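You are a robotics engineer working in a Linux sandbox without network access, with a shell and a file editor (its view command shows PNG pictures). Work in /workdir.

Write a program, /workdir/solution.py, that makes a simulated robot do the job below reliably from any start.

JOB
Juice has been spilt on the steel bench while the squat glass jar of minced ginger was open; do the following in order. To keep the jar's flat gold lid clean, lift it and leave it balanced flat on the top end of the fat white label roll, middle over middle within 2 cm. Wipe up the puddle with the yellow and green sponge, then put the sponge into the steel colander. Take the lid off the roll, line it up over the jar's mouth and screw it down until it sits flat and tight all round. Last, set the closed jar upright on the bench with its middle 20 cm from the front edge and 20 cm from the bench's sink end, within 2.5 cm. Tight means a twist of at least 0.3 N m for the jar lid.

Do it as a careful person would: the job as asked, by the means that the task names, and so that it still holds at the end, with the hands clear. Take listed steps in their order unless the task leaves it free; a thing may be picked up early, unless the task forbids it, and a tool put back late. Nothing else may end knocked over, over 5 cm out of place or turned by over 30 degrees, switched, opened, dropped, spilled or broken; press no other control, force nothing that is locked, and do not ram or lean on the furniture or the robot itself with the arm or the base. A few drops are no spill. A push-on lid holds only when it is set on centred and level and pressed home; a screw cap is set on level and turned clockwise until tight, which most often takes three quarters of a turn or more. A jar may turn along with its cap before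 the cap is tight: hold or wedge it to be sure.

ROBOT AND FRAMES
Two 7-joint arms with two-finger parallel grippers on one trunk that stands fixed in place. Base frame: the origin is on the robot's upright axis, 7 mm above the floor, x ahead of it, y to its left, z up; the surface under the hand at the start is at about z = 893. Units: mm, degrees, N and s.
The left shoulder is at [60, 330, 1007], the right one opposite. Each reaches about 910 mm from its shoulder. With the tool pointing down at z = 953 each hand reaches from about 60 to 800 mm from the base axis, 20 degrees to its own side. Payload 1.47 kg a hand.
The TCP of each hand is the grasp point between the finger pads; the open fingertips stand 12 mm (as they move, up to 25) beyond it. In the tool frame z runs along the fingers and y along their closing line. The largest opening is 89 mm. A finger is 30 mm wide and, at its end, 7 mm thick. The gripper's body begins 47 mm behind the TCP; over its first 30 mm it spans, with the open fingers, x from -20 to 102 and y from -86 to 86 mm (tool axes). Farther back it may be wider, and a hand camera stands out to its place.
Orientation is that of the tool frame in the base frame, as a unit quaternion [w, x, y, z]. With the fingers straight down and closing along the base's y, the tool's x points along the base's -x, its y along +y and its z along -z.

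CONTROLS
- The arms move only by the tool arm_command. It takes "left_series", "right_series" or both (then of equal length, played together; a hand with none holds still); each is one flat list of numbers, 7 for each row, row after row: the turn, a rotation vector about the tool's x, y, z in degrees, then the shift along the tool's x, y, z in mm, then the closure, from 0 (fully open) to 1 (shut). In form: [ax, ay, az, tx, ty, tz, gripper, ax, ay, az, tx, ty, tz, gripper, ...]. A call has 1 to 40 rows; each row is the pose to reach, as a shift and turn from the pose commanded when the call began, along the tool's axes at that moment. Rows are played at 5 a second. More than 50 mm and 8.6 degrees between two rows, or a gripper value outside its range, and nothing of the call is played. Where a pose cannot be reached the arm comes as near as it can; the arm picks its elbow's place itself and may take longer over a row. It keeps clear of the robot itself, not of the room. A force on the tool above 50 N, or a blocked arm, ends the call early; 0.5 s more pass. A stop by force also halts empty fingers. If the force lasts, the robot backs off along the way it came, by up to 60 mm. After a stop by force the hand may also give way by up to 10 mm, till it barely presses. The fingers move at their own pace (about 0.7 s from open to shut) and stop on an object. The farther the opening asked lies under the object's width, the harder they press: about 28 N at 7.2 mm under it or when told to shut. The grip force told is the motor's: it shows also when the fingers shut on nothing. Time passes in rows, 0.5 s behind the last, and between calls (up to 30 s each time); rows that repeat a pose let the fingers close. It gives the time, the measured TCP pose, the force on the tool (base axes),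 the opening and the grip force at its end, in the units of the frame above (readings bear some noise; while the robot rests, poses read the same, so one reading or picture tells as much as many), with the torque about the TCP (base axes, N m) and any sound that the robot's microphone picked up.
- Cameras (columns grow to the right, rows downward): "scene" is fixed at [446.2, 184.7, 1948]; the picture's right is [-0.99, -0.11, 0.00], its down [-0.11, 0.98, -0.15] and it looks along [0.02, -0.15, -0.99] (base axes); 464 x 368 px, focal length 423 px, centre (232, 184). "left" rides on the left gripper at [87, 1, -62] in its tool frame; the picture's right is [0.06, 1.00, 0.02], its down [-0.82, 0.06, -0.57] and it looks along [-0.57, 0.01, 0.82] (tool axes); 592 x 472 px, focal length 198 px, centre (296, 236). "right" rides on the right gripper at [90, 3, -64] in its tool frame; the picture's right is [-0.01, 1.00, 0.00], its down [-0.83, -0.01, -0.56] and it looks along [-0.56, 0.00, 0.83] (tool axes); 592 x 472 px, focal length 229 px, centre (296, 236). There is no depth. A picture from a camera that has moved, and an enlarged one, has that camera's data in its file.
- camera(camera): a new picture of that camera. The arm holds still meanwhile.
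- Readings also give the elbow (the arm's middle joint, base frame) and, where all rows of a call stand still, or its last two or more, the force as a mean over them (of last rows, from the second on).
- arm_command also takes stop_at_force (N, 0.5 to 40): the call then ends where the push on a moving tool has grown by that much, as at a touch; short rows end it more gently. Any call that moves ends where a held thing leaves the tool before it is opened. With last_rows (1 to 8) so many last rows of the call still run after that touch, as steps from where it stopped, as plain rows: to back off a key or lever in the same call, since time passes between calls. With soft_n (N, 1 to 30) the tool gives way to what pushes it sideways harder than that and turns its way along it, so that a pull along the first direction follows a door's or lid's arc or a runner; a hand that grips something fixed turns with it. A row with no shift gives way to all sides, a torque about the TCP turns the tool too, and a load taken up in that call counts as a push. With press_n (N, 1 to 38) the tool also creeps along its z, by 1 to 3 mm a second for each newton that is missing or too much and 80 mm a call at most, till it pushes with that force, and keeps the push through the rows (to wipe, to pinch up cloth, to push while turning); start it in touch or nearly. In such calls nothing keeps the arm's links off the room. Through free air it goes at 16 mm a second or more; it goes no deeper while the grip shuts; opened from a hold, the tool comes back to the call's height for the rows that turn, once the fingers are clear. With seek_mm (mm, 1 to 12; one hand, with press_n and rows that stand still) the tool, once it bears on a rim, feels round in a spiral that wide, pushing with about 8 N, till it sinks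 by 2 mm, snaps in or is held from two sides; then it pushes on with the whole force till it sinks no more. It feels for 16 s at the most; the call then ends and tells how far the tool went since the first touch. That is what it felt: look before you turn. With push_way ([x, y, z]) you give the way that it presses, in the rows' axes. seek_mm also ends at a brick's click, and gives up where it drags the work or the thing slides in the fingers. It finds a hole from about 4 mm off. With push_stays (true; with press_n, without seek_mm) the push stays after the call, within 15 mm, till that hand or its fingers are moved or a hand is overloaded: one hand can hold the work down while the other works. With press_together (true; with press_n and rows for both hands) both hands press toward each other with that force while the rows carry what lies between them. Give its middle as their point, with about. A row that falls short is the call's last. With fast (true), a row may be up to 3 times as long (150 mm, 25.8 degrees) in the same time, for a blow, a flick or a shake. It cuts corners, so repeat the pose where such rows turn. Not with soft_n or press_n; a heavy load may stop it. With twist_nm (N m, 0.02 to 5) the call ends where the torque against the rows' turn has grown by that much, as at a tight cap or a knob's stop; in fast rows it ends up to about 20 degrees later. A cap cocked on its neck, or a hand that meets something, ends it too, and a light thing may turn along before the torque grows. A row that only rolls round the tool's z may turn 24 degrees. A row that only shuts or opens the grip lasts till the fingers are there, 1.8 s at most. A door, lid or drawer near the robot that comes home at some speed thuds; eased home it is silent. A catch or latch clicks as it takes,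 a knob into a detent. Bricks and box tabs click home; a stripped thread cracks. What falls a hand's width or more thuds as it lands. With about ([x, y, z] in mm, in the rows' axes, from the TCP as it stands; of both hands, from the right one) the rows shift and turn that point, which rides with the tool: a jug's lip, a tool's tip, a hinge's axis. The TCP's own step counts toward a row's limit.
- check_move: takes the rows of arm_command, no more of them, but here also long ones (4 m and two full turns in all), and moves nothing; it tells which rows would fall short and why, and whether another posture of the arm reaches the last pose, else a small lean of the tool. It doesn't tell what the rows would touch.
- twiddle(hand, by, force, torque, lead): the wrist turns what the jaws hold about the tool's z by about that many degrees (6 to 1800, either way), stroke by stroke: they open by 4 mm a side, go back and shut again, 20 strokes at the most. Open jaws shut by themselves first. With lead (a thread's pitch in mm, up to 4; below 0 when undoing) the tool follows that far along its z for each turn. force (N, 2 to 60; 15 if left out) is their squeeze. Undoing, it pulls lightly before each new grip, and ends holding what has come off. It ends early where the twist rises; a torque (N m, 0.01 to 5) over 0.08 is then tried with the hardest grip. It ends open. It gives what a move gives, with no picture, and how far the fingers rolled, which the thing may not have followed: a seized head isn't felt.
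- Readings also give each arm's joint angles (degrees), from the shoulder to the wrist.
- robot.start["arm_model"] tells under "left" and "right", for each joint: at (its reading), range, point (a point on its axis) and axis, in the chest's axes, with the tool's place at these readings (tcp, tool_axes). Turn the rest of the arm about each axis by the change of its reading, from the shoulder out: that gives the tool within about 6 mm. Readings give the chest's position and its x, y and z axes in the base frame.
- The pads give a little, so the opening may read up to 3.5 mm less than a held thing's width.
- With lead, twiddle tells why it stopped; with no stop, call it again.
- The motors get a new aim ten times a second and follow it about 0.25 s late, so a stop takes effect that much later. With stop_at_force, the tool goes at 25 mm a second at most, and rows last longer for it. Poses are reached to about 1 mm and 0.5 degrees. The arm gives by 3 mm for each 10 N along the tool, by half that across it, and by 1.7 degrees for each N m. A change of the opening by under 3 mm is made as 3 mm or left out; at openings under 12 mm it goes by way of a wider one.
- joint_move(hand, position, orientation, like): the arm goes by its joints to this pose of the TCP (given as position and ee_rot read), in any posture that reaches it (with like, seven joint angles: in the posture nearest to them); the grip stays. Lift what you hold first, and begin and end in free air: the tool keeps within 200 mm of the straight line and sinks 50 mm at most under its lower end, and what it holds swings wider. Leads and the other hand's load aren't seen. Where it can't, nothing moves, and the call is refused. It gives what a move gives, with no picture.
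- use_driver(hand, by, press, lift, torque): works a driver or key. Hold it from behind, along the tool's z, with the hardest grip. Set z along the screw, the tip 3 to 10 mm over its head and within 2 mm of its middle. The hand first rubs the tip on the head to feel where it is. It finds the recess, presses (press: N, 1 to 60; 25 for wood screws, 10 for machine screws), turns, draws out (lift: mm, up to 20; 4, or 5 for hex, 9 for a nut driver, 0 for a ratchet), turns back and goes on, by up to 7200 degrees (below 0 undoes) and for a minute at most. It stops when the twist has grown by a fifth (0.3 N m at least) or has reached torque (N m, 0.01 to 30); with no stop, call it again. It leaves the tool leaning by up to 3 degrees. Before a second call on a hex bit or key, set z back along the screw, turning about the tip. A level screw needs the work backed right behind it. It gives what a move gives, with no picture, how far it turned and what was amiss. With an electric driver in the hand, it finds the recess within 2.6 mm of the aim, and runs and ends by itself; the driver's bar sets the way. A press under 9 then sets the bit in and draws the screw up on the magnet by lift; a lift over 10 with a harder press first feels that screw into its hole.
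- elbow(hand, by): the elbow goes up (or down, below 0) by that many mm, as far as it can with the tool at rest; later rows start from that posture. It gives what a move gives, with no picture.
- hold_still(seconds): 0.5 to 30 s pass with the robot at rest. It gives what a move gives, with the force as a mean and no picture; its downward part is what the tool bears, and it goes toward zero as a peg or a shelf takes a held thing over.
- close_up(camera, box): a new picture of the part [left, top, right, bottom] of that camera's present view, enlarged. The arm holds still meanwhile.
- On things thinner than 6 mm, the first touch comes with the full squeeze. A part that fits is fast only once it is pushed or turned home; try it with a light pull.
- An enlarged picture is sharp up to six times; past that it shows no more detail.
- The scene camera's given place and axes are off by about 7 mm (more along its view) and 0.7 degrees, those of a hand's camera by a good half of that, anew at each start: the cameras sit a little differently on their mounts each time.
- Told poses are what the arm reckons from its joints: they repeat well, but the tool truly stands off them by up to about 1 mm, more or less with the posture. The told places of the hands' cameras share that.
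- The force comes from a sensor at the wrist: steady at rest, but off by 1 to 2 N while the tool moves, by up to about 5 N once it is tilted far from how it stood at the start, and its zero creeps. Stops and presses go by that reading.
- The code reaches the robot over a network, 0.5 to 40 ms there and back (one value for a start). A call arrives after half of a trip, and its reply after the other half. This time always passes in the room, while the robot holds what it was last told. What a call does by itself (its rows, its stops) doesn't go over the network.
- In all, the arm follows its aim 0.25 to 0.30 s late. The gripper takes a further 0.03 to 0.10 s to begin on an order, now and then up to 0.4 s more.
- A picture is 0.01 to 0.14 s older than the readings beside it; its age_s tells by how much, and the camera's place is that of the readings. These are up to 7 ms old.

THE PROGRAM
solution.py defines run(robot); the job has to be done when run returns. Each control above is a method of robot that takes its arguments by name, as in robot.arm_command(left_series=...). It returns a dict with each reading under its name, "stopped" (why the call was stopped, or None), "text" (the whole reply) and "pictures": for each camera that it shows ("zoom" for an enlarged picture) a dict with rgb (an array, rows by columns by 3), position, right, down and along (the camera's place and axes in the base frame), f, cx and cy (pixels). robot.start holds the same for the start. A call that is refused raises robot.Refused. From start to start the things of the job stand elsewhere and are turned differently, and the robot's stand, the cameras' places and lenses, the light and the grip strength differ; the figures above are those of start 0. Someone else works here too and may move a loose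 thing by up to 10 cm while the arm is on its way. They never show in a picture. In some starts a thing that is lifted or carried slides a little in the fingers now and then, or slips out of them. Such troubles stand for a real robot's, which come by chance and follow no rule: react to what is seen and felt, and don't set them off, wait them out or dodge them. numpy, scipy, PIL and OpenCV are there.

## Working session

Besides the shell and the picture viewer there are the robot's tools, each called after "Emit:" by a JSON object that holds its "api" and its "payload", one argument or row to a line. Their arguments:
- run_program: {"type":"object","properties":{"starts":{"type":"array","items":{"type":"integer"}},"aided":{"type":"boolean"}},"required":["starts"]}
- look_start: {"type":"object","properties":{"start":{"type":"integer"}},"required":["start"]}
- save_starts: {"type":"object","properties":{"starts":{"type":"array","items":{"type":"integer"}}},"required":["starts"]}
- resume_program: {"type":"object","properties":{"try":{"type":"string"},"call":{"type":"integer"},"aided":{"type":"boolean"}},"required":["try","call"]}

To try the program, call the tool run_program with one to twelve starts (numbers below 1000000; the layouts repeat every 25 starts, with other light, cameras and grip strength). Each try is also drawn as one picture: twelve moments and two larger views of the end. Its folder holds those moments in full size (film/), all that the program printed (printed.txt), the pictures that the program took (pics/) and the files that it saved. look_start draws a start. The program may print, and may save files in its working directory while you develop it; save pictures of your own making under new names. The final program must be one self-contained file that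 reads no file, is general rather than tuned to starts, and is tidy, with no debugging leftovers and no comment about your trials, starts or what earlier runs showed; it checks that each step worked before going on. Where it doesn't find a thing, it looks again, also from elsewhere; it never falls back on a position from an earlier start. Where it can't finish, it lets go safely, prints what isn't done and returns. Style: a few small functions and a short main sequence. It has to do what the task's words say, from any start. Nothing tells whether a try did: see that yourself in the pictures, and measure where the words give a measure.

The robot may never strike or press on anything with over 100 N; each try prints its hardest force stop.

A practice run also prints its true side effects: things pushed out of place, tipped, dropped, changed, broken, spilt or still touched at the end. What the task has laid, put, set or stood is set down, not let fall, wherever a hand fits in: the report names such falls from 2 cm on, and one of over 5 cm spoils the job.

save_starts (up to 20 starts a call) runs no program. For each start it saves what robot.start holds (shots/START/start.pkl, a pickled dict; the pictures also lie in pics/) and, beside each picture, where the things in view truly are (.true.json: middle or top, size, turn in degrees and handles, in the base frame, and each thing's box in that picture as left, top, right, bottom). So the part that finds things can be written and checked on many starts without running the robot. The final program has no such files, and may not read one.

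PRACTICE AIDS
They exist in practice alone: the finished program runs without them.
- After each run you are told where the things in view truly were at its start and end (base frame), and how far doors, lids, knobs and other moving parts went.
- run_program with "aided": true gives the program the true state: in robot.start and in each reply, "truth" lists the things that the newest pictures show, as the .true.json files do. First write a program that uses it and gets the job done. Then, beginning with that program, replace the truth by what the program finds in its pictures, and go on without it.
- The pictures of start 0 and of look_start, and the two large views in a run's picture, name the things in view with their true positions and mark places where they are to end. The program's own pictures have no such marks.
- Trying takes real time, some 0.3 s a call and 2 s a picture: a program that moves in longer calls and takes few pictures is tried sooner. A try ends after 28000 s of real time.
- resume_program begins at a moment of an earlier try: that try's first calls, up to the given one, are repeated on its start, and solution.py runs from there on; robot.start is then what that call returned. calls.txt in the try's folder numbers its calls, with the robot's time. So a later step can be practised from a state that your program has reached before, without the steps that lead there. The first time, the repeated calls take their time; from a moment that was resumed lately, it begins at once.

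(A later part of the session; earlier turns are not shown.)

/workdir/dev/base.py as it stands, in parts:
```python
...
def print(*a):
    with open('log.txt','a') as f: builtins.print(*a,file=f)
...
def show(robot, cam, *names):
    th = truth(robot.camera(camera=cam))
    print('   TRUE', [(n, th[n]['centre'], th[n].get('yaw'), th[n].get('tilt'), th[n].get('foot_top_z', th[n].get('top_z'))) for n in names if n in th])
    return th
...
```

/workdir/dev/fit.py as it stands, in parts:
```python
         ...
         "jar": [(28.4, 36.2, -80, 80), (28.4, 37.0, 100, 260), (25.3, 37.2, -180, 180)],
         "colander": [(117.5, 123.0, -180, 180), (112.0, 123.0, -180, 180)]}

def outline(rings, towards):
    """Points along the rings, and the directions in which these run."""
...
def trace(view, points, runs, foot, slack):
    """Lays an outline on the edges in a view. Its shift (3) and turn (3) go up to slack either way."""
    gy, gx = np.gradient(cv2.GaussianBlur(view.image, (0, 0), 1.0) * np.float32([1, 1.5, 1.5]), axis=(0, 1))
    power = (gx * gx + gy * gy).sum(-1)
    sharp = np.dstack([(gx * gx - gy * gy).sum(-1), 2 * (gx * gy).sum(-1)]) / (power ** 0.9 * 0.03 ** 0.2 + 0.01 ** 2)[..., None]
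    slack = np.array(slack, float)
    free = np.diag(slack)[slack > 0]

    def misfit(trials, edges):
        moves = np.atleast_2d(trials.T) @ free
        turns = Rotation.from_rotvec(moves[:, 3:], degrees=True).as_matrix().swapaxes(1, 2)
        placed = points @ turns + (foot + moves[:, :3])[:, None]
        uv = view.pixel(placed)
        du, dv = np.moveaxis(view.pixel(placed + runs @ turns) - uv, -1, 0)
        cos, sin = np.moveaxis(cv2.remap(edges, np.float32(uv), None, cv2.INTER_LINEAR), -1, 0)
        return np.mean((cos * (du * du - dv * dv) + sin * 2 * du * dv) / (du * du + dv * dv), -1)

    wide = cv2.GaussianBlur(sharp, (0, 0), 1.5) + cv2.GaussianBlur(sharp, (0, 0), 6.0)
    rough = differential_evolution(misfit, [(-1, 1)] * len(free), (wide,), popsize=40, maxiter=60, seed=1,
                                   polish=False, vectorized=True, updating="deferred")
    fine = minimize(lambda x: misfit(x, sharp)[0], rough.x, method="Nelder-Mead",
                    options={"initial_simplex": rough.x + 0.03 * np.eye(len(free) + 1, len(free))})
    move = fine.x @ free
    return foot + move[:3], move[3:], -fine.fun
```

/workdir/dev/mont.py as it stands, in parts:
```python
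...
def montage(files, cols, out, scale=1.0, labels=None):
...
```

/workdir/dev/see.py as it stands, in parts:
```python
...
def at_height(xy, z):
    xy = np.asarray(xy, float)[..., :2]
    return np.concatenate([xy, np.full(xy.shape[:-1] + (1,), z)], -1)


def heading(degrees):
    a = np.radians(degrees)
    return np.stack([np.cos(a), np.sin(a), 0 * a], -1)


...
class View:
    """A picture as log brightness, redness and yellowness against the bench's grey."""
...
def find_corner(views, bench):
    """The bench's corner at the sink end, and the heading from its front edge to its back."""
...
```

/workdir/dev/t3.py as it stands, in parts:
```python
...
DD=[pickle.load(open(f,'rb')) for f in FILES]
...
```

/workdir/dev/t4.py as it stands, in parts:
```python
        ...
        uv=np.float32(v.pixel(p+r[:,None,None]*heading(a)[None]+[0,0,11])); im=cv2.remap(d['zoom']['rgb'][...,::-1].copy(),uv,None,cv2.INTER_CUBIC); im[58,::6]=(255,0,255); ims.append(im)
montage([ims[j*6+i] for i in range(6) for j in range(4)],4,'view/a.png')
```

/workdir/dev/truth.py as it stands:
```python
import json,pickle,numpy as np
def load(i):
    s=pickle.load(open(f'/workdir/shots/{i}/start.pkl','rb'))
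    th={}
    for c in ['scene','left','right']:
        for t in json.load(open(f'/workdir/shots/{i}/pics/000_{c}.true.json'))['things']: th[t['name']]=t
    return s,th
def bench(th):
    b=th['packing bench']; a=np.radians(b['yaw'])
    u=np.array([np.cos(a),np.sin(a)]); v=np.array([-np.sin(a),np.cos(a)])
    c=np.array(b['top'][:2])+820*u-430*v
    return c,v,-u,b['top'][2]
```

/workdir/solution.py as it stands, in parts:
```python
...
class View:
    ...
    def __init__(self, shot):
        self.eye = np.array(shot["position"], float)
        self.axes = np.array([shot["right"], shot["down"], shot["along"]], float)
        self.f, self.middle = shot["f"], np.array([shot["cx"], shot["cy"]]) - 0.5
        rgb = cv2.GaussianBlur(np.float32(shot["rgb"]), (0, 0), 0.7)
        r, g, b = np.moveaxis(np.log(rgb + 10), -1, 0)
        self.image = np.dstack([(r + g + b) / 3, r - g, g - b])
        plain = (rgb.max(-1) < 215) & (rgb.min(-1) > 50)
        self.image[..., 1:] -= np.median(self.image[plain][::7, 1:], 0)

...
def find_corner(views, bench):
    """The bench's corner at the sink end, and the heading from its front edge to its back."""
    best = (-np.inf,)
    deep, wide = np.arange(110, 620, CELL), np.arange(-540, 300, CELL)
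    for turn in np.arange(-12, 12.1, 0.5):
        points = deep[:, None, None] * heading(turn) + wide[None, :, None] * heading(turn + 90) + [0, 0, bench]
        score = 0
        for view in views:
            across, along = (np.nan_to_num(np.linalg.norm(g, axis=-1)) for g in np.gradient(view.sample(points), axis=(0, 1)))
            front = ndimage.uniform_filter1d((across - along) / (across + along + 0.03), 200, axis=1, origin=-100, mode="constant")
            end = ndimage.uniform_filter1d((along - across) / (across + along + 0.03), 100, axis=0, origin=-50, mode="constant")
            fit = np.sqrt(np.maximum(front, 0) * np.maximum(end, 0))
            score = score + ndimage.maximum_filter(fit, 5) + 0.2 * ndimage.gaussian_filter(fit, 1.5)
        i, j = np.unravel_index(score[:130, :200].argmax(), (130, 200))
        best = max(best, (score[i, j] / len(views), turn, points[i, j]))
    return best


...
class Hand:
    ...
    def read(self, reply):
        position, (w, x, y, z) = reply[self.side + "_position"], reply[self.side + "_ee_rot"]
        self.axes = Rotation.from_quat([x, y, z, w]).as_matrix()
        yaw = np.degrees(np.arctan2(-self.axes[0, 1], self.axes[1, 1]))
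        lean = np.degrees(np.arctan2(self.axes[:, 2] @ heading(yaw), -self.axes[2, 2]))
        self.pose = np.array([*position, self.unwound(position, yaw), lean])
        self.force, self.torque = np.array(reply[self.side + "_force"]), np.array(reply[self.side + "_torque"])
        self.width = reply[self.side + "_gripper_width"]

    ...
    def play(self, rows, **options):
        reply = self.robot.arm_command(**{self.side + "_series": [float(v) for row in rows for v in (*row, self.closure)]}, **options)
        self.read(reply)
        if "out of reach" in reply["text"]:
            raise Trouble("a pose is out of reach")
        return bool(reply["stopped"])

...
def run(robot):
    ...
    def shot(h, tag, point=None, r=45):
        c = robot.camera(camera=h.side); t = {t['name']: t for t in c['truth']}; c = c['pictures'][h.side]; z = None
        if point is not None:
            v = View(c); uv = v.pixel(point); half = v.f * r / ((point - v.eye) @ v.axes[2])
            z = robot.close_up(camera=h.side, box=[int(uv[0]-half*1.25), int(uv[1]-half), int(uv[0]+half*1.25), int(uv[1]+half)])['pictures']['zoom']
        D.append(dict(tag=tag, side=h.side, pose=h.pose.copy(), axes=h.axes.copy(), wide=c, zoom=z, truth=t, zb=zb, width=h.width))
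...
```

```bash
cd /workdir && cat > dev/t6.py <<'EOF'
from t5 import *
from truth import bench
def box():
    pts,runs=[],[]
    for z in (1,31):
        for a,(l,w) in zip((0,90,180,270),((45,30),(30,45))*2):
            s=np.arange(7-w,w-6,2.)[:,None]; pts.append(l*heading(a)+s*heading(a+90)+[0,0,z]); runs.append(0*s+heading(a+90))
    return np.concatenate(pts),np.concatenate(runs)
RINGS['colander']=[(118,124,-180,180),(110,124,-180,180)]+[(r,121,a-12,a+12) for r in (144,146,149,151) for a in (0,180)]
ims=[]
for f,D in zip(FILES,DD):
    o=f.split('start')[1][:2]
    d=[d for d in D if d['tag']=='sponge'][0]; t=d['truth']['sponge']; c=np.array(t['corners']); e=[c[1]-c[0],c[2]-c[1]]; e=max(e,key=lambda e:np.hypot(*e[:2])); yaw=np.degrees(np.arctan2(e[1],e[0]))
    foot=at_height(t['centre'],d['zb']); p,rv,sc=trace(View(d['zoom']),*box(),foot+[8,-8,0],[25,25,8,0,0,100]); o+=f" sponge {(p-foot).round(0)} {(rv[2]-yaw+90)%180-90:.0f} {sc:.2f}"
    d=[d for d in D if d['tag']=='colander'][0]; t=d['truth']['colander']; foot=at_height(t['centre'],d['zb'])
    p,rv,sc=trace(View(d['wide']),*outline(RINGS['colander'],0),foot,[25,25,8,0,0,100]); o+=f" col {(p-foot).round(0)} {(rv[2]-t['yaw']+90)%180-90:.0f} {sc:.2f}"
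    th={}
    for d in D: th.update(d['truth'])
    c,v,u,z=bench(th); V=[View(d['wide']) for d in D[:3]]
    for vs in (V[:1],V[1:2],V[2:],V):
        sc,turn,k=find_corner(vs,z); g=k+200*heading(turn)+200*heading(turn+90); o+=f' | {sc:.2f} {np.round(g[:2]-(c+200*u+200*v))}'
    print(' '.join(o.split()).replace('. ',' ').replace('.]',']'))
    ims+=[d['wide']['rgb'][:400,:,::-1].copy() for d in D[:3]]
montage(ims,6,'view/a.png',0.55)
EOF
python3 dev/t6.py
```

```text
16 sponge [-2 -1 0] 0 0.89 col [ 1 -5 3] -4 1.03 | 0.75 [6 7] | 0.49 [8 7] | 0.72 [10 7] | 0.65 [8 7]
3/ sponge [-6 -4 6] -0 0.77 col [-4 1 0] -1 1.05 | 0.83 [-0 -1] | 0.59 [-7 4] | 0.68 [-4 12] | 0.63 [-4 5]
0/ sponge [ 6 -10 -3] 1 0.70 col [-5 -5 2] -1 1.04 | 0.84 [ 6 -6] | 0.73 [ 2 -5] | 0.77 [ 2 -5] | 0.77 [ 4 -7]
1/ sponge [-1 2 5] 0 0.86 col [-2 -4 5] -3 1.05 | 0.62 [7 4] | 0.41 [ 8 -2] | 0.66 [ 4 -2] | 0.54 [ 6 -0]
10 sponge [3 0 3] 1 0.88 col [-7 -2 1] -2 1.07 | 0.78 [15 5] | 0.60 [13 -3] | 0.78 [ 7 -1] | 0.67 [13 1]
11 sponge [ 6 -1 -1] 1 0.80 col [-0 -1 8] -4 1.00 | 0.59 [2 1] | 0.64 [4 1] | 0.86 [4 1] | 0.70 [4 1]
17 sponge [-4 6 9] 1 0.90 col [-3 2 2] -0 1.07 | 0.80 [1 8] | 0.75 [2 6] | 0.65 [2 0] | 0.72 [1 4]
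2/ sponge [-7 -4 8] 1 0.77 col [-6 -4 4] 1 0.99 | 0.56 [-5 0] | 0.59 [-5 4] | 0.84 [-3 6] | 0.65 [-5 4]
22 sponge [-5 3 12] -1 0.87 col [-13 -8 6] -4 1.02 | 0.58 [ 6 -2] | 0.37 [ -4 -186] | 0.57 [-4 -3] | 0.46 [ 1 -2]
24 sponge [-1 5 10] 0 0.84 col [2 3 0] -1 1.03 | 0.64 [7 3] | 0.50 [ 4 -1] | 0.81 [-0 0] | 0.63 [2 1]
34 sponge [-5 3 9] 0 0.88 col [ 1 -2 1] 1 1.05 | 0.48 [1 7] | 0.51 [-0 -2] | 0.65 [ -3 -42] | 0.48 [-0 2]
5/ sponge [-5 0 8] -0 0.88 col [-2 -2 7] 37 1.00 | 0.45 [6 3] | 0.59 [7 2] | 0.75 [6 3] | 0.59 [6 3]
7/ sponge [-4 4 4] -1 0.85 col [-2 -1 -0] 7 1.06 | 0.77 [6 7] | 0.65 [10 2] | 0.71 [ 8 -1] | 0.68 [8 3]
9/ sponge [-3 2 6] -0 0.92 col [ 4 -6 4] 1 1.02 | 0.52 [2 4] | 0.52 [ 1 -33] | 0.61 [ -1 -47] | 0.50 [ 5 72]
```

View /workdir/view/a.png

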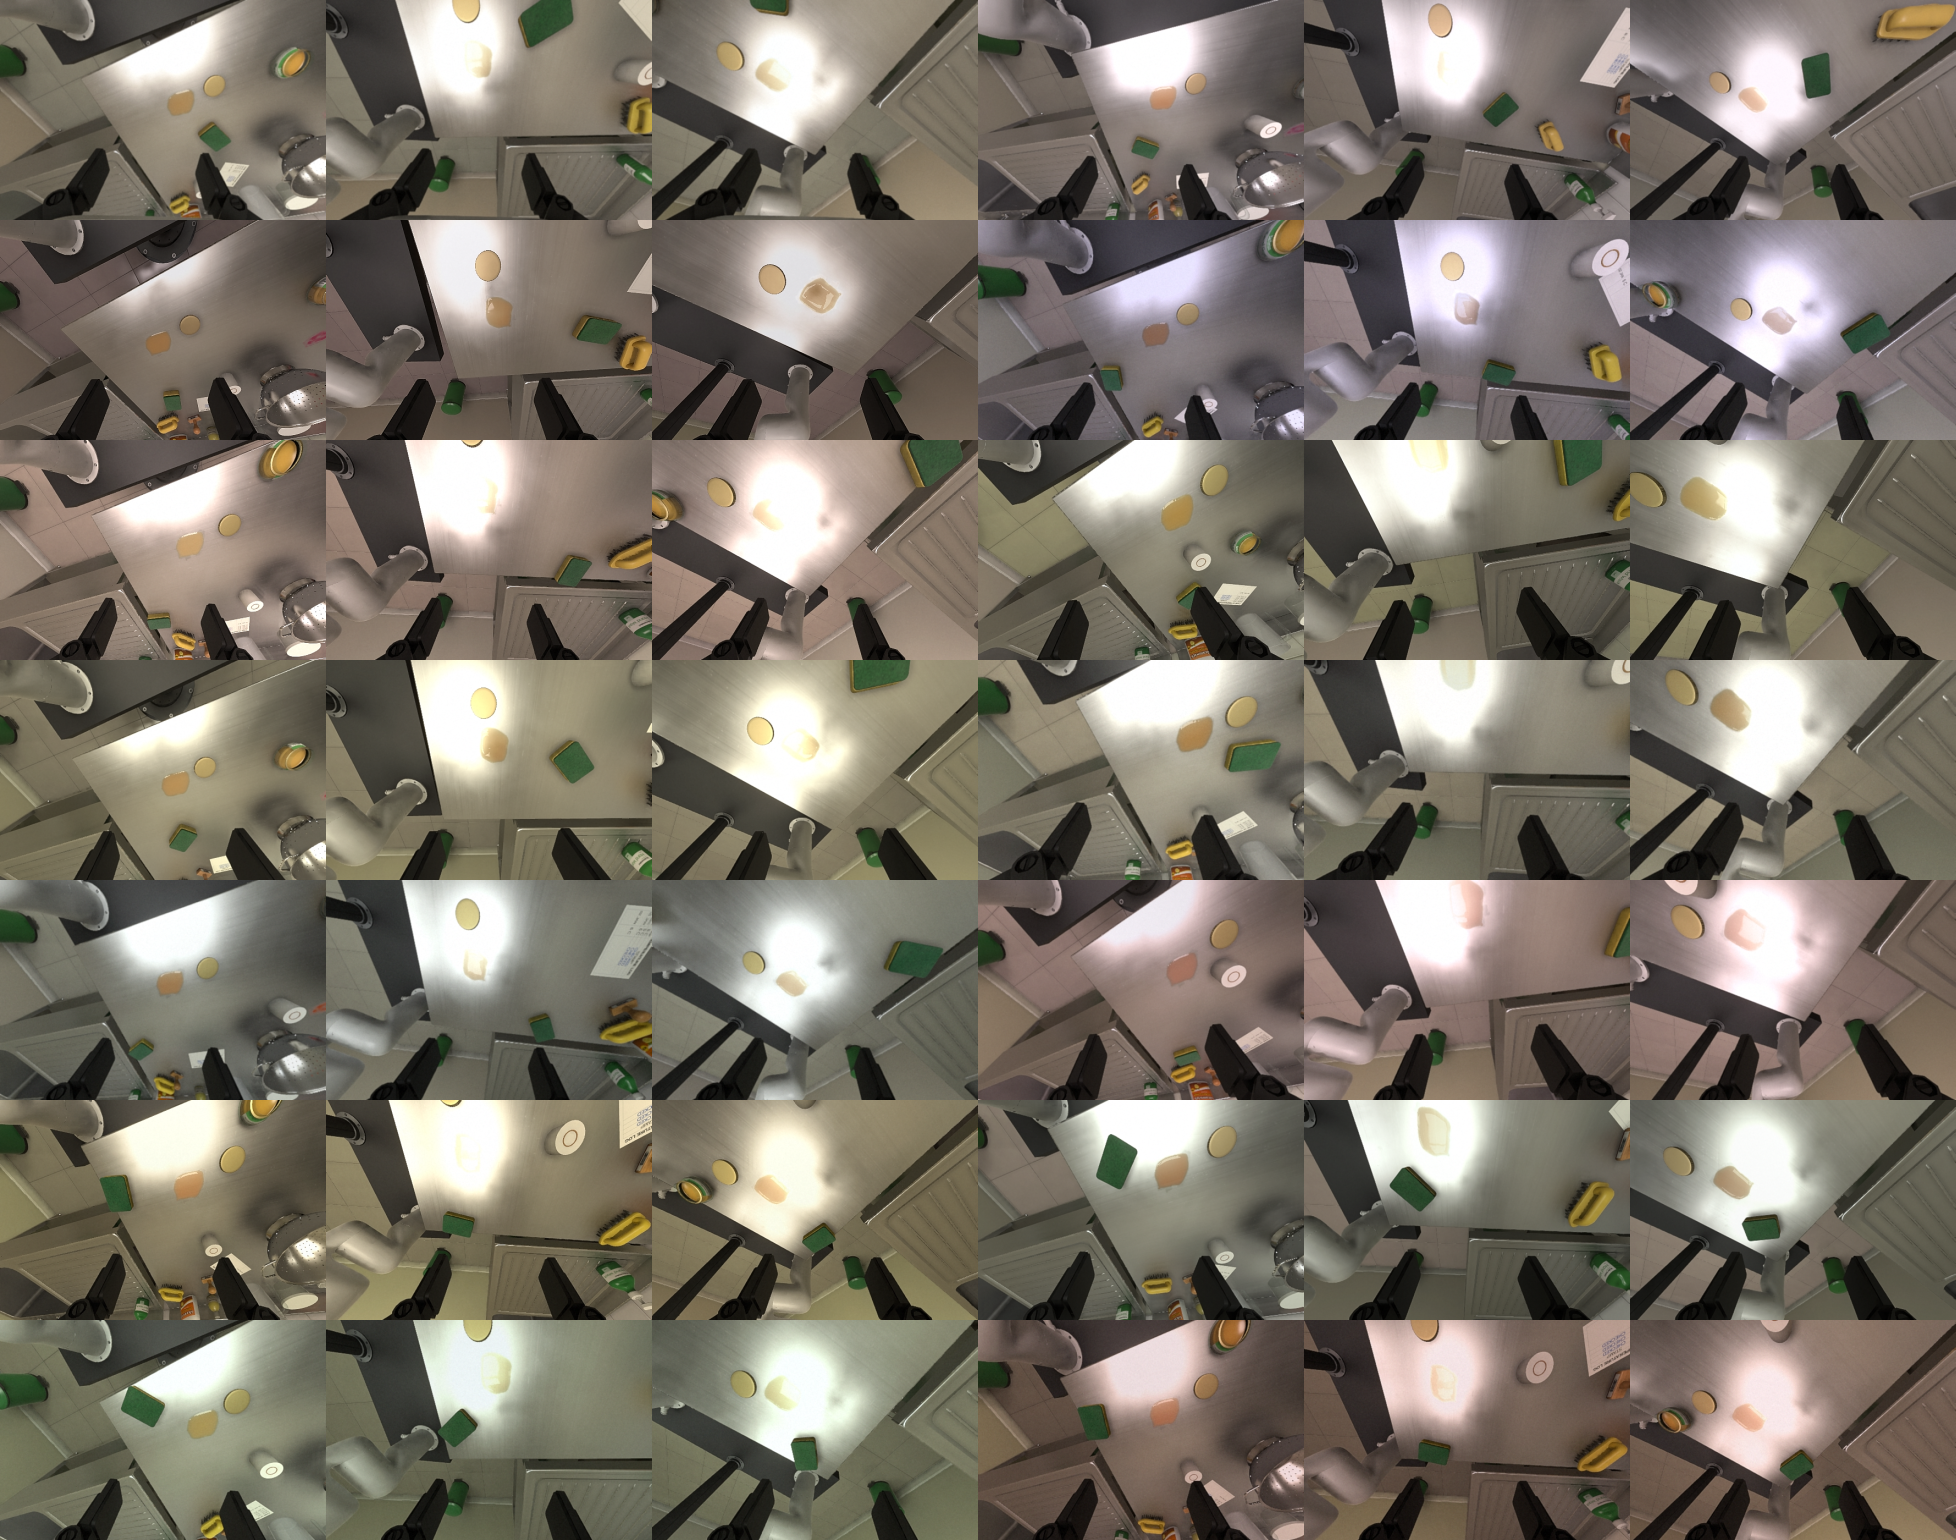

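```bash
cd /workdir && cat > dev/main.py <<'EOF'
"""Rests a jar's lid on a label roll, wipes up a puddle, closes the jar and sets it in its place.

Lengths are in mm and angles in degrees. Heights count from the bench top. A thing's place is
its foot, the middle of its underside. A pose is [x, y, z, yaw, lean]: the TCP, the hand's turn
about the upright, and its lean about the closing line (above 0 its camera goes down).
"""
from collections import namedtuple

import cv2
import numpy as np
from scipy import ndimage
from scipy.optimize import differential_evolution, minimize
from scipy.spatial.transform import Rotation

BENCH_GUESS = 897.0
LID_R, LID_H = 28.5, 11.2
POSTS = {"roll": (62.0, 8.3), "jar": (48.0, 5.0)}   # its height, and how far the lid drops over it
SHUT_LID = 39.8                                     # height of the lid's foot on the shut jar
TIGHT = 0.65                                        # N m
GOAL = (200.0, 200.0)                               # from the front edge and from the sink end


class Trouble(Exception):
    """Something didn't go as it should."""


class LostSight(Trouble):
    """A thing isn't where it was thought to be."""


def require(condition, complaint):
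    if not condition:
        raise Trouble(complaint)


def at_height(point, z):
    xy = np.asarray(point, float)[..., :2]
    return np.concatenate([xy, np.full(xy.shape[:-1] + (1,), z)], -1)


def apart(a, b):
    return np.linalg.norm(np.asarray(a)[..., :2] - np.asarray(b)[..., :2], axis=-1)


def heading(degrees):
    angle = np.radians(degrees)
    return np.stack([np.cos(angle), np.sin(angle), 0 * angle], -1)


def bearing(vector):
    return np.degrees(np.arctan2(vector[..., 1], vector[..., 0]))


def ramp(x, zero, one):
    return np.clip((x - zero) / (one - zero), 0, 1)


# ------------------------------------------------------------------------------------- seeing

CELL = 2.0
GRID = np.stack(np.meshgrid(np.arange(110, 900, CELL), np.arange(-470, 540, CELL), indexing="ij"), -1)


class View:
    """A picture as log brightness, and as redness and yellowness against its usual grey."""

    def __init__(self, shot, shift, turn=(0, 0, 0)):
        self.eye = np.array(shot["position"]) + shift
        self.axes = Rotation.from_rotvec(turn).apply([shot["right"], shot["down"], shot["along"]])
        self.f, self.middle = shot["f"], np.array([shot["cx"], shot["cy"]]) - 0.5
        rgb = cv2.GaussianBlur(np.float32(shot["rgb"]), (0, 0), 0.7)
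        r, g, b = np.moveaxis(np.log(rgb + 10), -1, 0)
        self.image = np.dstack([(r + g + b) / 3, r - g, g - b])
        well_lit = (rgb.max(-1) < 215) & (rgb.min(-1) > 50)
        if well_lit.any():
            self.image[..., 1:] -= np.median(self.image[well_lit][::7, 1:], 0)

    def pixel(self, points):
        seen = (points - self.eye) @ self.axes.T
        return seen[..., :2] / np.maximum(seen[..., 2:], 1) * self.f + self.middle

    def sample(self, points):
        uv = np.float32(np.clip(self.pixel(points), -9, 9999))
        return cv2.remap(self.image, uv, None, cv2.INTER_LINEAR, borderValue=(np.nan,) * 3)

    def lifted(self, points, by):
        """The points that look the same from here and lie higher by so much."""
        return points + (self.eye - points) * by / (self.eye[2] - points[..., 2:])


def band(inner, outer):
    cells = int(outer / CELL) + 1
    x, y = np.mgrid[-cells:cells + 1, -cells:cells + 1] * CELL
    inside = (np.hypot(x, y) >= inner) & (np.hypot(x, y) <= outer)
    return inside / inside.sum(), np.arctan2(y, x)


def share(mask, inner, outer):
    """For each cell of a plan, how much of a ring round it is filled by the mask."""
    return cv2.filter2D(np.float32(np.nan_to_num(mask)), -1, band(inner, outer)[0])


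def roundness(plan, *radii):
    """For each cell of a plan, how well edges run round it at these radii."""
    gx, gy = np.nan_to_num(np.gradient(plan * np.float32([1, 1.5, 1.5]), axis=(0, 1)))
    power = (gx * gx + gy * gy).sum(-1) + 0.02 ** 2
    cos, sin = (gx * gx - gy * gy).sum(-1) / power, 2 * (gx * gy).sum(-1) / power
    rings = [cv2.filter2D(cos, -1, weight * np.cos(2 * angle)) + cv2.filter2D(sin, -1, weight * np.sin(2 * angle))
             for weight, angle in (band(radius - 2.5, radius + 2.5) for radius in radii)]
    return np.prod(np.maximum(rings, 0), 0) ** (1 / len(radii))


def like_lid(plan):
    _, red, yellow = np.moveaxis(plan, -1, 0)
    gold = ramp(yellow, 0.06, 0.13) * ramp(yellow, 0.6, 0.45) * ramp(red, -0.1, -0.03) * ramp(red, 0.2, 0.14)
    return roundness(plan, LID_R) * share(gold, 0, 23) * (1 - share(gold, 36, 44))


def like_jar(plan):
    _, red, yellow = np.moveaxis(plan, -1, 0)
    ginger, label = ramp(yellow + red, 0.35, 0.55) * ramp(red, 0.06, 0.13), ramp(red, -0.05, -0.15)
    filled = ramp(share(ginger, 0, 26), 0.05, 0.4) * (1 - share(ginger, 38, 48))
    return np.sqrt(roundness(plan, 27.5)) * filled * ramp(share(label, 26, 42), -0.03, 0.03)


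def like_roll(plan):
    return roundness(plan, 26, 13) * share(ramp(np.hypot(plan[..., 1], plan[..., 2]), 0.22, 0.15), 0, 23)


def like_sponge(plan):
    foam = np.maximum(ramp(plan[..., 1], -0.15, -0.27), 0.7 * ramp(plan[..., 2] - plan[..., 1], 0.35, 0.5))
    return share(foam, 0, 36) - share(foam, 58, 70)


def like_colander(plan):
    return roundness(plan, 117)


def like_juice(plan):
    light, red, yellow = np.moveaxis(np.nan_to_num(plan), -1, 0)
    return ramp(red + yellow, 0.06, 0.14) * ramp(np.minimum(red, yellow), -0.01, 0.02) * (light > 3.9)


# face: the height of what is looked for. rings: its edges, each as radius, height and the arc
# that shows, counted from the side towards the camera. tips: the fingertips' height in a grasp.
Kind = namedtuple("Kind", "radius height face like rings width tips", defaults=(None, None))
KINDS = {
    "lid": Kind(LID_R, LID_H, 11, like_lid,
                [(27.9, 10.8, 120, 240), (28.2, 10.2, -120, 120), (28.6, 0.2, -70, 70)], 56.5, 1.7),
    "jar": Kind(33.5, 48, 37, like_jar,
                [(28.3, 35.8, -80, 80), (28.3, 36.8, 100, 260), (25.3, 37.2, -90, 90), (25.3, 35.8, 90, 270)], 66, 4),
    "roll": Kind(26, 62, 62, like_roll, [(25.9, 62, 0, 360), (12.9, 62, 0, 360), (11, 62, 0, 360)]),
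    "sponge": Kind(50, 31, 28, like_sponge, None, 60, 11),
    "colander": Kind(120, 125, 124, like_colander, [(118, 124, 0, 360), (110, 124, 0, 360)]),
}


def spot(views, name, height, odds):
    """Where the views agree best that the thing stands, and how well. odds weighs each cell."""
    plans = [view.sample(at_height(GRID, height + KINDS[name].face)) for view in views]
    scores = [KINDS[name].like(plan) for plan in plans]
    total = sum(cv2.dilate(score, np.ones((9, 9))) + 0.05 * score for score in scores)
    total = odds * total / np.maximum(sum(np.isfinite(plan[..., 0]) for plan in plans), len(views) / 1.5)
    best = np.unravel_index(total.argmax(), total.shape)
    return at_height(GRID[best], height), total[best]


def outline(name, towards):
    """Points on a thing's edges, from its foot, and the directions in which the edges run."""
    edges = []
    if name == "sponge":
        for side, out, half in ((0, 44, 22), (90, 29, 37), (180, 44, 22), (270, 29, 37)):
            edges += [(out * heading(side) + along * heading(side + 90) + [0, 0, z], heading(side + 90))
                      for along in range(-half, half + 1, 2) for z in (2, 29.5)]
    else:
        for radius, z, first, last in KINDS[name].rings:
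            edges += [(radius * heading(angle) + [0, 0, z], heading(angle + 90))
                      for angle in towards + np.arange(first + 2.5, last, 5.0)]
    return np.swapaxes(edges, 0, 1)


def trace(view, name, foot, slack):
    """Lays a thing's outline on a view's edges, shifting (3) and turning (3) it by up to slack.

    Returns its foot, its turn as a rotation vector, and how well it fits (about 1 when all does).
    """
    gy, gx = np.gradient(cv2.GaussianBlur(view.image, (0, 0), 1.0) * np.float32([1, 1.5, 1.5]), axis=(0, 1))
    strength = 0.5 * (gx * gx + gy * gy).sum(-1, keepdims=True) ** 0.9 + 0.01 ** 2
    sharp = np.dstack([(gx * gx - gy * gy).sum(-1), 2 * (gx * gy).sum(-1)]) / strength
    soft = cv2.GaussianBlur(sharp, (0, 0), 1.5) + cv2.GaussianBlur(sharp, (0, 0), 6.0)
    points, runs = outline(name, bearing(view.eye - foot))
    free = np.diag(slack)[np.nonzero(slack)]

    def misfit(trials, edges):
        moves = np.atleast_2d(trials.T) @ free
        turns = Rotation.from_rotvec(moves[:, 3:], degrees=True).as_matrix().swapaxes(1, 2)
        placed = points @ turns + (foot + moves[:, :3])[:, None]
        uv = view.pixel(placed)
        du, dv = np.moveaxis(view.pixel(placed + runs @ turns) - uv, -1, 0)
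        cos, sin = np.moveaxis(cv2.remap(edges, np.float32(uv), None, cv2.INTER_LINEAR), -1, 0)
        return np.mean((cos * (du * du - dv * dv) + sin * 2 * du * dv) / (du * du + dv * dv), -1)

    rough = differential_evolution(misfit, [(-1, 1)] * len(free), (soft,), popsize=80, maxiter=60, seed=1,
                                   polish=False, vectorized=True, updating="deferred").x
    fine = minimize(lambda trial: misfit(trial, sharp)[0], rough, method="Nelder-Mead",
                    options={"initial_simplex": rough + 0.03 * np.eye(len(free) + 1, len(free))})
    move = fine.x @ free
    return foot + move[:3], move[3:], -fine.fun


def find_corner(views):
    """The bench's front corner at the sink end, the heading to its back, and how well they fit."""
    deep, wide = np.arange(110, 620, CELL), np.arange(-540, 300, CELL)
    found = []
    for turn in np.arange(-12, 12.1, 0.5):
        points = deep[:, None, None] * heading(turn) + wide[None, :, None] * heading(turn + 90)
        score = 0
        for view in views:
            across, along = np.nan_to_num(np.linalg.norm(np.gradient(view.sample(points), axis=(0, 1)), axis=-1))
            grain = (across - along) / (across + along + 0.03)
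            front = ndimage.uniform_filter1d(grain, 200, axis=1, origin=-100, mode="constant")
            end = ndimage.uniform_filter1d(-grain, 100, axis=0, origin=-50, mode="constant")
            fit = np.sqrt(np.maximum(front, 0) * np.maximum(end, 0))[:130, :200]
            score = score + ndimage.maximum_filter(fit, 3) + 0.2 * ndimage.gaussian_filter(fit, 1.5)
        best = np.unravel_index(score.argmax(), score.shape)
        found.append((points[best], turn, score[best] / len(views)))
    return max(found, key=lambda corner: corner[2])


# ------------------------------------------------------------------------------------- moving

REACH = 638.0                                       # from the shoulder to the wrist
SHUT_TIPS = 24.1                                    # shut fingertips, beyond the TCP
HAND_PARTS = np.array(                              # balls in the tool's frame: x, y, z, radius
    [[0, side * y, z, radius] for side in (-1, 1) for y, z, radius in ((42, 6, 13), (48, -22, 17), (66, -55, 22))]
    + [[0, 0, -80, 33], [0, 0, -125, 42], [0, 0, -175, 42], [0, 0, -240, 55],
       [-40, 0, -100, 20], [55, 0, -100, 22], [93, 0, -81, 25]], float)


def tool_axes(poses):
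    angles = np.asarray(poses, float)[..., 3:] * [1, -1] + [0, 180]
    axes = Rotation.from_euler("ZY", angles.reshape(-1, 2), degrees=True).as_matrix()
    return axes.reshape(angles.shape[:-1] + (3, 3))


def pose_for(point, in_tool, yaw, lean=0.0):
    """The pose that brings a point of the tool's frame to a point in the room."""
    pose = np.array([*point, yaw, lean], float)
    return shifted(pose, -tool_axes(pose) @ in_tool)


def shifted(poses, by):
    return poses + np.array([*by, 0, 0])


def raised(poses, by):
    return shifted(poses, (0, 0, by))


def grasp_pose(name, foot, yaw, lean=0.0):
    """A leaning hand grips nearer to the low corners of its fingertips."""
    height = KINDS[name].tips + 9 * abs(np.sin(np.radians(lean)))
    return pose_for(foot + [0, 0, height], [np.clip(0.4 * lean, -6, 6), 0, 21.5], yaw, lean)


def in_steps(poses, pace, turn=7.5):
    """The way through these poses in short steps, without the first pose."""
    legs = []
    for a, b in zip(poses, poses[1:]):
        count = int(max(np.linalg.norm((b - a)[:3]) / pace, np.linalg.norm((b - a)[3:]) / turn)) + 1
        legs.append(np.linspace(a, b, count + 1)[1:])
    return np.concatenate(legs)


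class Hand:
    """An arm with its gripper and its camera."""

    def __init__(self, robot, side):
        self.robot, self.side = robot, side
        self.sign = 1 if side == "left" else -1
        self.shoulder = np.array([60.0, 330.0 * self.sign, 1007.0])
        self.bench, self.calibrated = BENCH_GUESS, False
        self.camera_error = np.zeros(6)             # shift and turn (radians) in the tool's frame
        self.closure, self.holds = 0.0, None
        self.load_foot, self.level = None, 0.0      # the load's foot in the tool; the lean that levels it
        self.read(robot.start)

    def read(self, reply):
        position, (w, x, y, z) = np.array(reply[self.side + "_position"]), reply[self.side + "_ee_rot"]
        self.axes = Rotation.from_quat([x, y, z, w]).as_matrix()
        yaw = bearing(self.axes[:, 1]) - 90
        lean = np.degrees(np.arctan2(self.axes[:, 2] @ heading(yaw), -self.axes[2, 2]))
        self.pose = raised(np.array([*position, self.unwound(position, yaw), lean]), -self.bench)
        self.force, self.torque = np.array(reply[self.side + "_force"]), np.array(reply[self.side + "_torque"])
        self.width = reply[self.side + "_gripper_width"]

    def outward(self, points):
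        return bearing(np.asarray(points)[..., :2] - self.shoulder[:2])

    def unwound(self, point, yaw):
        """The yaw counted on from the wrist's stop, where the camera stands towards the shoulder."""
        return self.outward(point) + (yaw - self.outward(point)) % 360

    def yaws(self, point):
        return self.outward(point) + np.arange(30, 331, 15)

    def overreach(self, poses):
        along = tool_axes(poses)[..., 2]
        wrist = raised(poses, self.bench)[..., :3] - 247 * along - self.shoulder
        stretch = np.hypot((wrist * along).sum(-1), np.linalg.norm(np.cross(wrist, along), axis=-1) - 76)
        return np.maximum(stretch - REACH, 0)

    def within_reach(self, poses):
        poses = np.array(poses)
        for _ in range(6):
            poses[..., :3] -= self.overreach(poses)[..., None] * heading(self.outward(poses))
        poses[..., 3] = np.clip(poses[..., 3], self.outward(poses) + 24, self.outward(poses) + 336)
        return poses

    def play(self, rows, **options):
        """Plays rows of turn and shift; tells whether something stopped them."""
        series = [float(value) for row in rows for value in (*row, self.closure)]
        reply = self.robot.arm_command(**{self.side + "_series": series}, **options)
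        self.read(reply)
        require("out of reach" not in reply["text"], "a pose is out of reach")
        return bool(reply["stopped"])

    def follow(self, way, **options):
        for part in np.array_split(way, (len(way) + 39) // 40):
            turns = Rotation.from_matrix(self.axes.T @ tool_axes(part)).as_rotvec(degrees=True)
            if self.play(np.hstack([turns, (part[:, :3] - self.pose[:3]) @ self.axes]), **options):
                return True
        return False

    def go(self, *poses, pace=35.0, **options):
        require(not self.follow(in_steps([self.pose, *poses], pace), **options), "the hand was stopped on its way")

    def ease(self, *poses):
        self.go(*poses, pace=10, stop_at_force=6)

    def feel(self, pose, force=3.0):
        """Creeps towards a pose; tells whether it touched something."""
        return self.follow(in_steps([self.pose, pose], 1.5, 2.0), stop_at_force=force)

    def twist(self, by, pace, **options):
        """Rolls the tool clockwise, as seen from behind it."""
        angles = np.linspace(0, by, int(abs(by) / pace) + 2)[1:]
        return self.play([(0, 0, angle, 0, 0, 0) for angle in angles], **options)

    def grip(self, opening):
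        self.closure = max(1 - opening / 89, 0)
        self.play([np.zeros(6)])

    def view_of(self, shot):
        return View(shot, self.axes @ self.camera_error[:3] - [0, 0, self.bench], self.axes @ self.camera_error[3:])

    def look(self):
        return self.view_of(self.robot.camera(camera=self.side)["pictures"][self.side])

    def measure(self, view, name, foot, slack):
        """Traces a thing in an enlarged part of the present view."""
        middle = foot + [0, 0, KINDS[name].face]
        half = view.f * (KINDS[name].radius + slack[0] + 5) / max((middle - view.eye) @ view.axes[2], 50)
        size = np.array(view.image.shape[1::-1])
        half = size / 2 * min(2 * half / size[1], 1)
        centre = np.clip(view.pixel(middle), half, size - half)
        box = [int(edge) for edge in (*(centre - half), *(centre + half))]
        return trace(self.view_of(self.robot.close_up(camera=self.side, box=box)["pictures"]["zoom"]), name, foot, slack)


class Workplace:
    """The two hands, and what is known of the things on the bench."""

    def __init__(self, robot):
        self.robot = robot
        self.hands = self.left, self.right = Hand(robot, "left"), Hand(robot, "right")
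        self.places, self.doubts, self.put_away = {}, [], set()
        self.under_lid = self.puddle = self.corner = None
        self.chance = np.random.default_rng(0)

    # --- where things are

    def note(self, name, foot):
        self.places[name] = foot
        if name == "lid" and self.under_lid:
            self.places[self.under_lid] = at_height(foot, 0)

    def odds(self, name):
        """A thing is likelier near where it was, and less likely where a close look didn't find it."""
        odds = 1 - 0.5 * ramp(apart(GRID, self.places[name]), 30, 300) if name in self.places else 1.0
        for doubted, place in self.doubts:
            odds = odds * np.where((doubted == name) & (apart(GRID, place) < 30), 0.75, 1)
        return odds

    def overview(self, forward=0, lean=0):
        views = []
        for hand in sorted(self.hands, key=lambda hand: hand.sign * hand.pose[1]):
            post = np.array([340 + forward, 190 * hand.sign, 290])
            self.travel(hand, np.array([*post, hand.outward(post) + 180 - 148 * hand.sign, lean]))
            views.append(hand.look())
        return views + [View(self.robot.camera(camera="scene")["pictures"]["scene"], [0, 0, -self.left.bench])]

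    def survey(self):
        """Finds all that stands on the bench, from further places if need be."""
        hidden = {self.under_lid, self.left.holds, self.right.holds, *self.put_away}
        missing = [name for name in KINDS if name not in hidden]
        for forward, lean in ((0, 10), (130, 10), (-40, 0)):
            views = self.overview(forward, lean)
            for name in list(missing):
                foot, score = spot(views, name, self.places.get(name, np.zeros(3))[2], self.odds(name))
                if score > 0.25:
                    missing.remove(name)
                    if name not in self.places or apart(foot, self.places[name]) > 20:
                        self.note(name, foot)
            if not missing:
                return views
        raise LostSight("can't find the " + " and the ".join(missing))

    def locate(self, hand, name):
        """Measures a thing with a hand's camera. Returns its foot and its turn as they were seen."""
        view, known = hand.look(), self.places[name]
        slack = {"sponge": (25, 25, 8, 0, 0, 100), "colander": (25, 25, 8, 0, 0, 0)}.get(name, (14, 14, 5, 0, 0, 0))
        if name == "lid" and self.under_lid:
            slack = (10, 10, 10, 16, 16, 0)
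        elif not hand.calibrated:
            slack = (25, 25, 25, *slack[3:])
        foot, turn, fit = hand.measure(view, name, known, slack)
        if fit < GOOD_FIT[name] * 1.25:
            guess, _ = spot([view], name, known[2], self.odds(name))
            foot, turn, fit = max((foot, turn, fit), hand.measure(view, name, guess, slack), key=lambda found: found[2])
        if fit < GOOD_FIT[name]:
            self.doubts.append((name, known))
            raise LostSight(f"the {name} isn't where it was seen")
        face = [0, 0, KINDS[name].face]
        self.note(name, view.lifted(foot + face, known[2] - foot[2]) - face)
        require(apart(self.places[name], known) < 35, f"the {name} has moved")
        return foot, turn

    def inspect(self, hand, name, pose):
        """Takes a hand, turned as in the pose, to where it sees the thing past its load, and measures it."""
        face = self.places[name] + [0, 0, KINDS[name].face]
        self.make_room(hand)
        self.travel(hand, hand.within_reach(pose_for(face, [8, 0, 118 if hand.holds else 90], *pose[3:])))
        return self.locate(hand, name)

    def juice(self, view):
        """How much each cell of the bench looks like juice, but for where things or their reflections show."""
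        cells = at_height(GRID, 0)
        wet = like_juice(view.sample(cells))
        for name, foot in self.places.items():
            for height in np.linspace(-1, 1, 7) * (foot[2] + KINDS[name].height):
                wet[apart(view.lifted(cells, height), foot) < KINDS[name].radius + 8] = 0
        return wet

    # --- keeping clear

    def crowding(self, hand, poses, but=()):
        """For each pose, how badly the hand and its load come near to the other things."""
        parts, radii = poses[..., None, :3] + HAND_PARTS[:, :3] @ tool_axes(poses).swapaxes(-1, -2), HAND_PARTS[:, 3]
        if hand.holds:
            radii = np.append(radii, KINDS[hand.holds].radius)
            load = poses[..., :3] + tool_axes(poses) @ hand.load_foot + [0, 0, radii[-1]]
            parts = np.concatenate([parts, load[..., None, :]], -2)
        cost = 0
        for name, foot in self.places.items():
            if name not in (hand.holds, *but):
                beside = apart(parts, foot) - radii - KINDS[name].radius
                above = parts[..., 2] - radii - foot[2] - KINDS[name].height
                room = 50 if name == "colander" else 22     # its handles stand out by 30
                cost = cost + (np.maximum(np.minimum(1 - beside / room, 1 - above / 18), 0) ** 2).max(-1)
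        return cost

    def best(self, hand, poses, but=()):
        """The pose that is roomiest and easiest to come down to, with its cost."""
        poses = np.array(poses)
        ways = np.stack([raised(poses, by) for by in (0, 30, 80)], 1)
        overreach, wound = hand.overreach(ways), poses[:, 3] - hand.outward(poses) - 180
        cost = 100 * self.crowding(hand, ways, but).sum(1) + 0.5 * overreach[:, 2] + 0.5 * abs(poses[:, 4])
        cost += 0.03 * abs(wound + 135 * hand.sign) + 0.01 * apart(poses, hand.shoulder) + self.chance.random(len(poses))
        cost[(overreach[:, 1] > 0) | (abs(wound) > 155)] = np.inf
        return cost.min(), poses[cost.argmin()]

    def choose(self, hands, poses_of, but=()):
        """The best of these hands with the best of its poses."""
        (cost, pose), hand = min(((self.best(hand, poses_of(hand), but), hand) for hand in hands), key=lambda c: c[0][0])
        require(np.isfinite(cost), "no hand reaches there")
        return hand, pose

    def travel(self, hand, goal, but=()):
        """Goes to a pose by the lowest and shortest way that keeps clear of the things."""
        start, ways = hand.pose, []
        sideways = heading(bearing(goal - start) + 90)
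        for level in min(start[2], goal[2]) + np.array([0, 30, 60, 90, 130, 170]):
            up, over = (raised(pose, max(level - pose[2], 0)) for pose in (start, goal))
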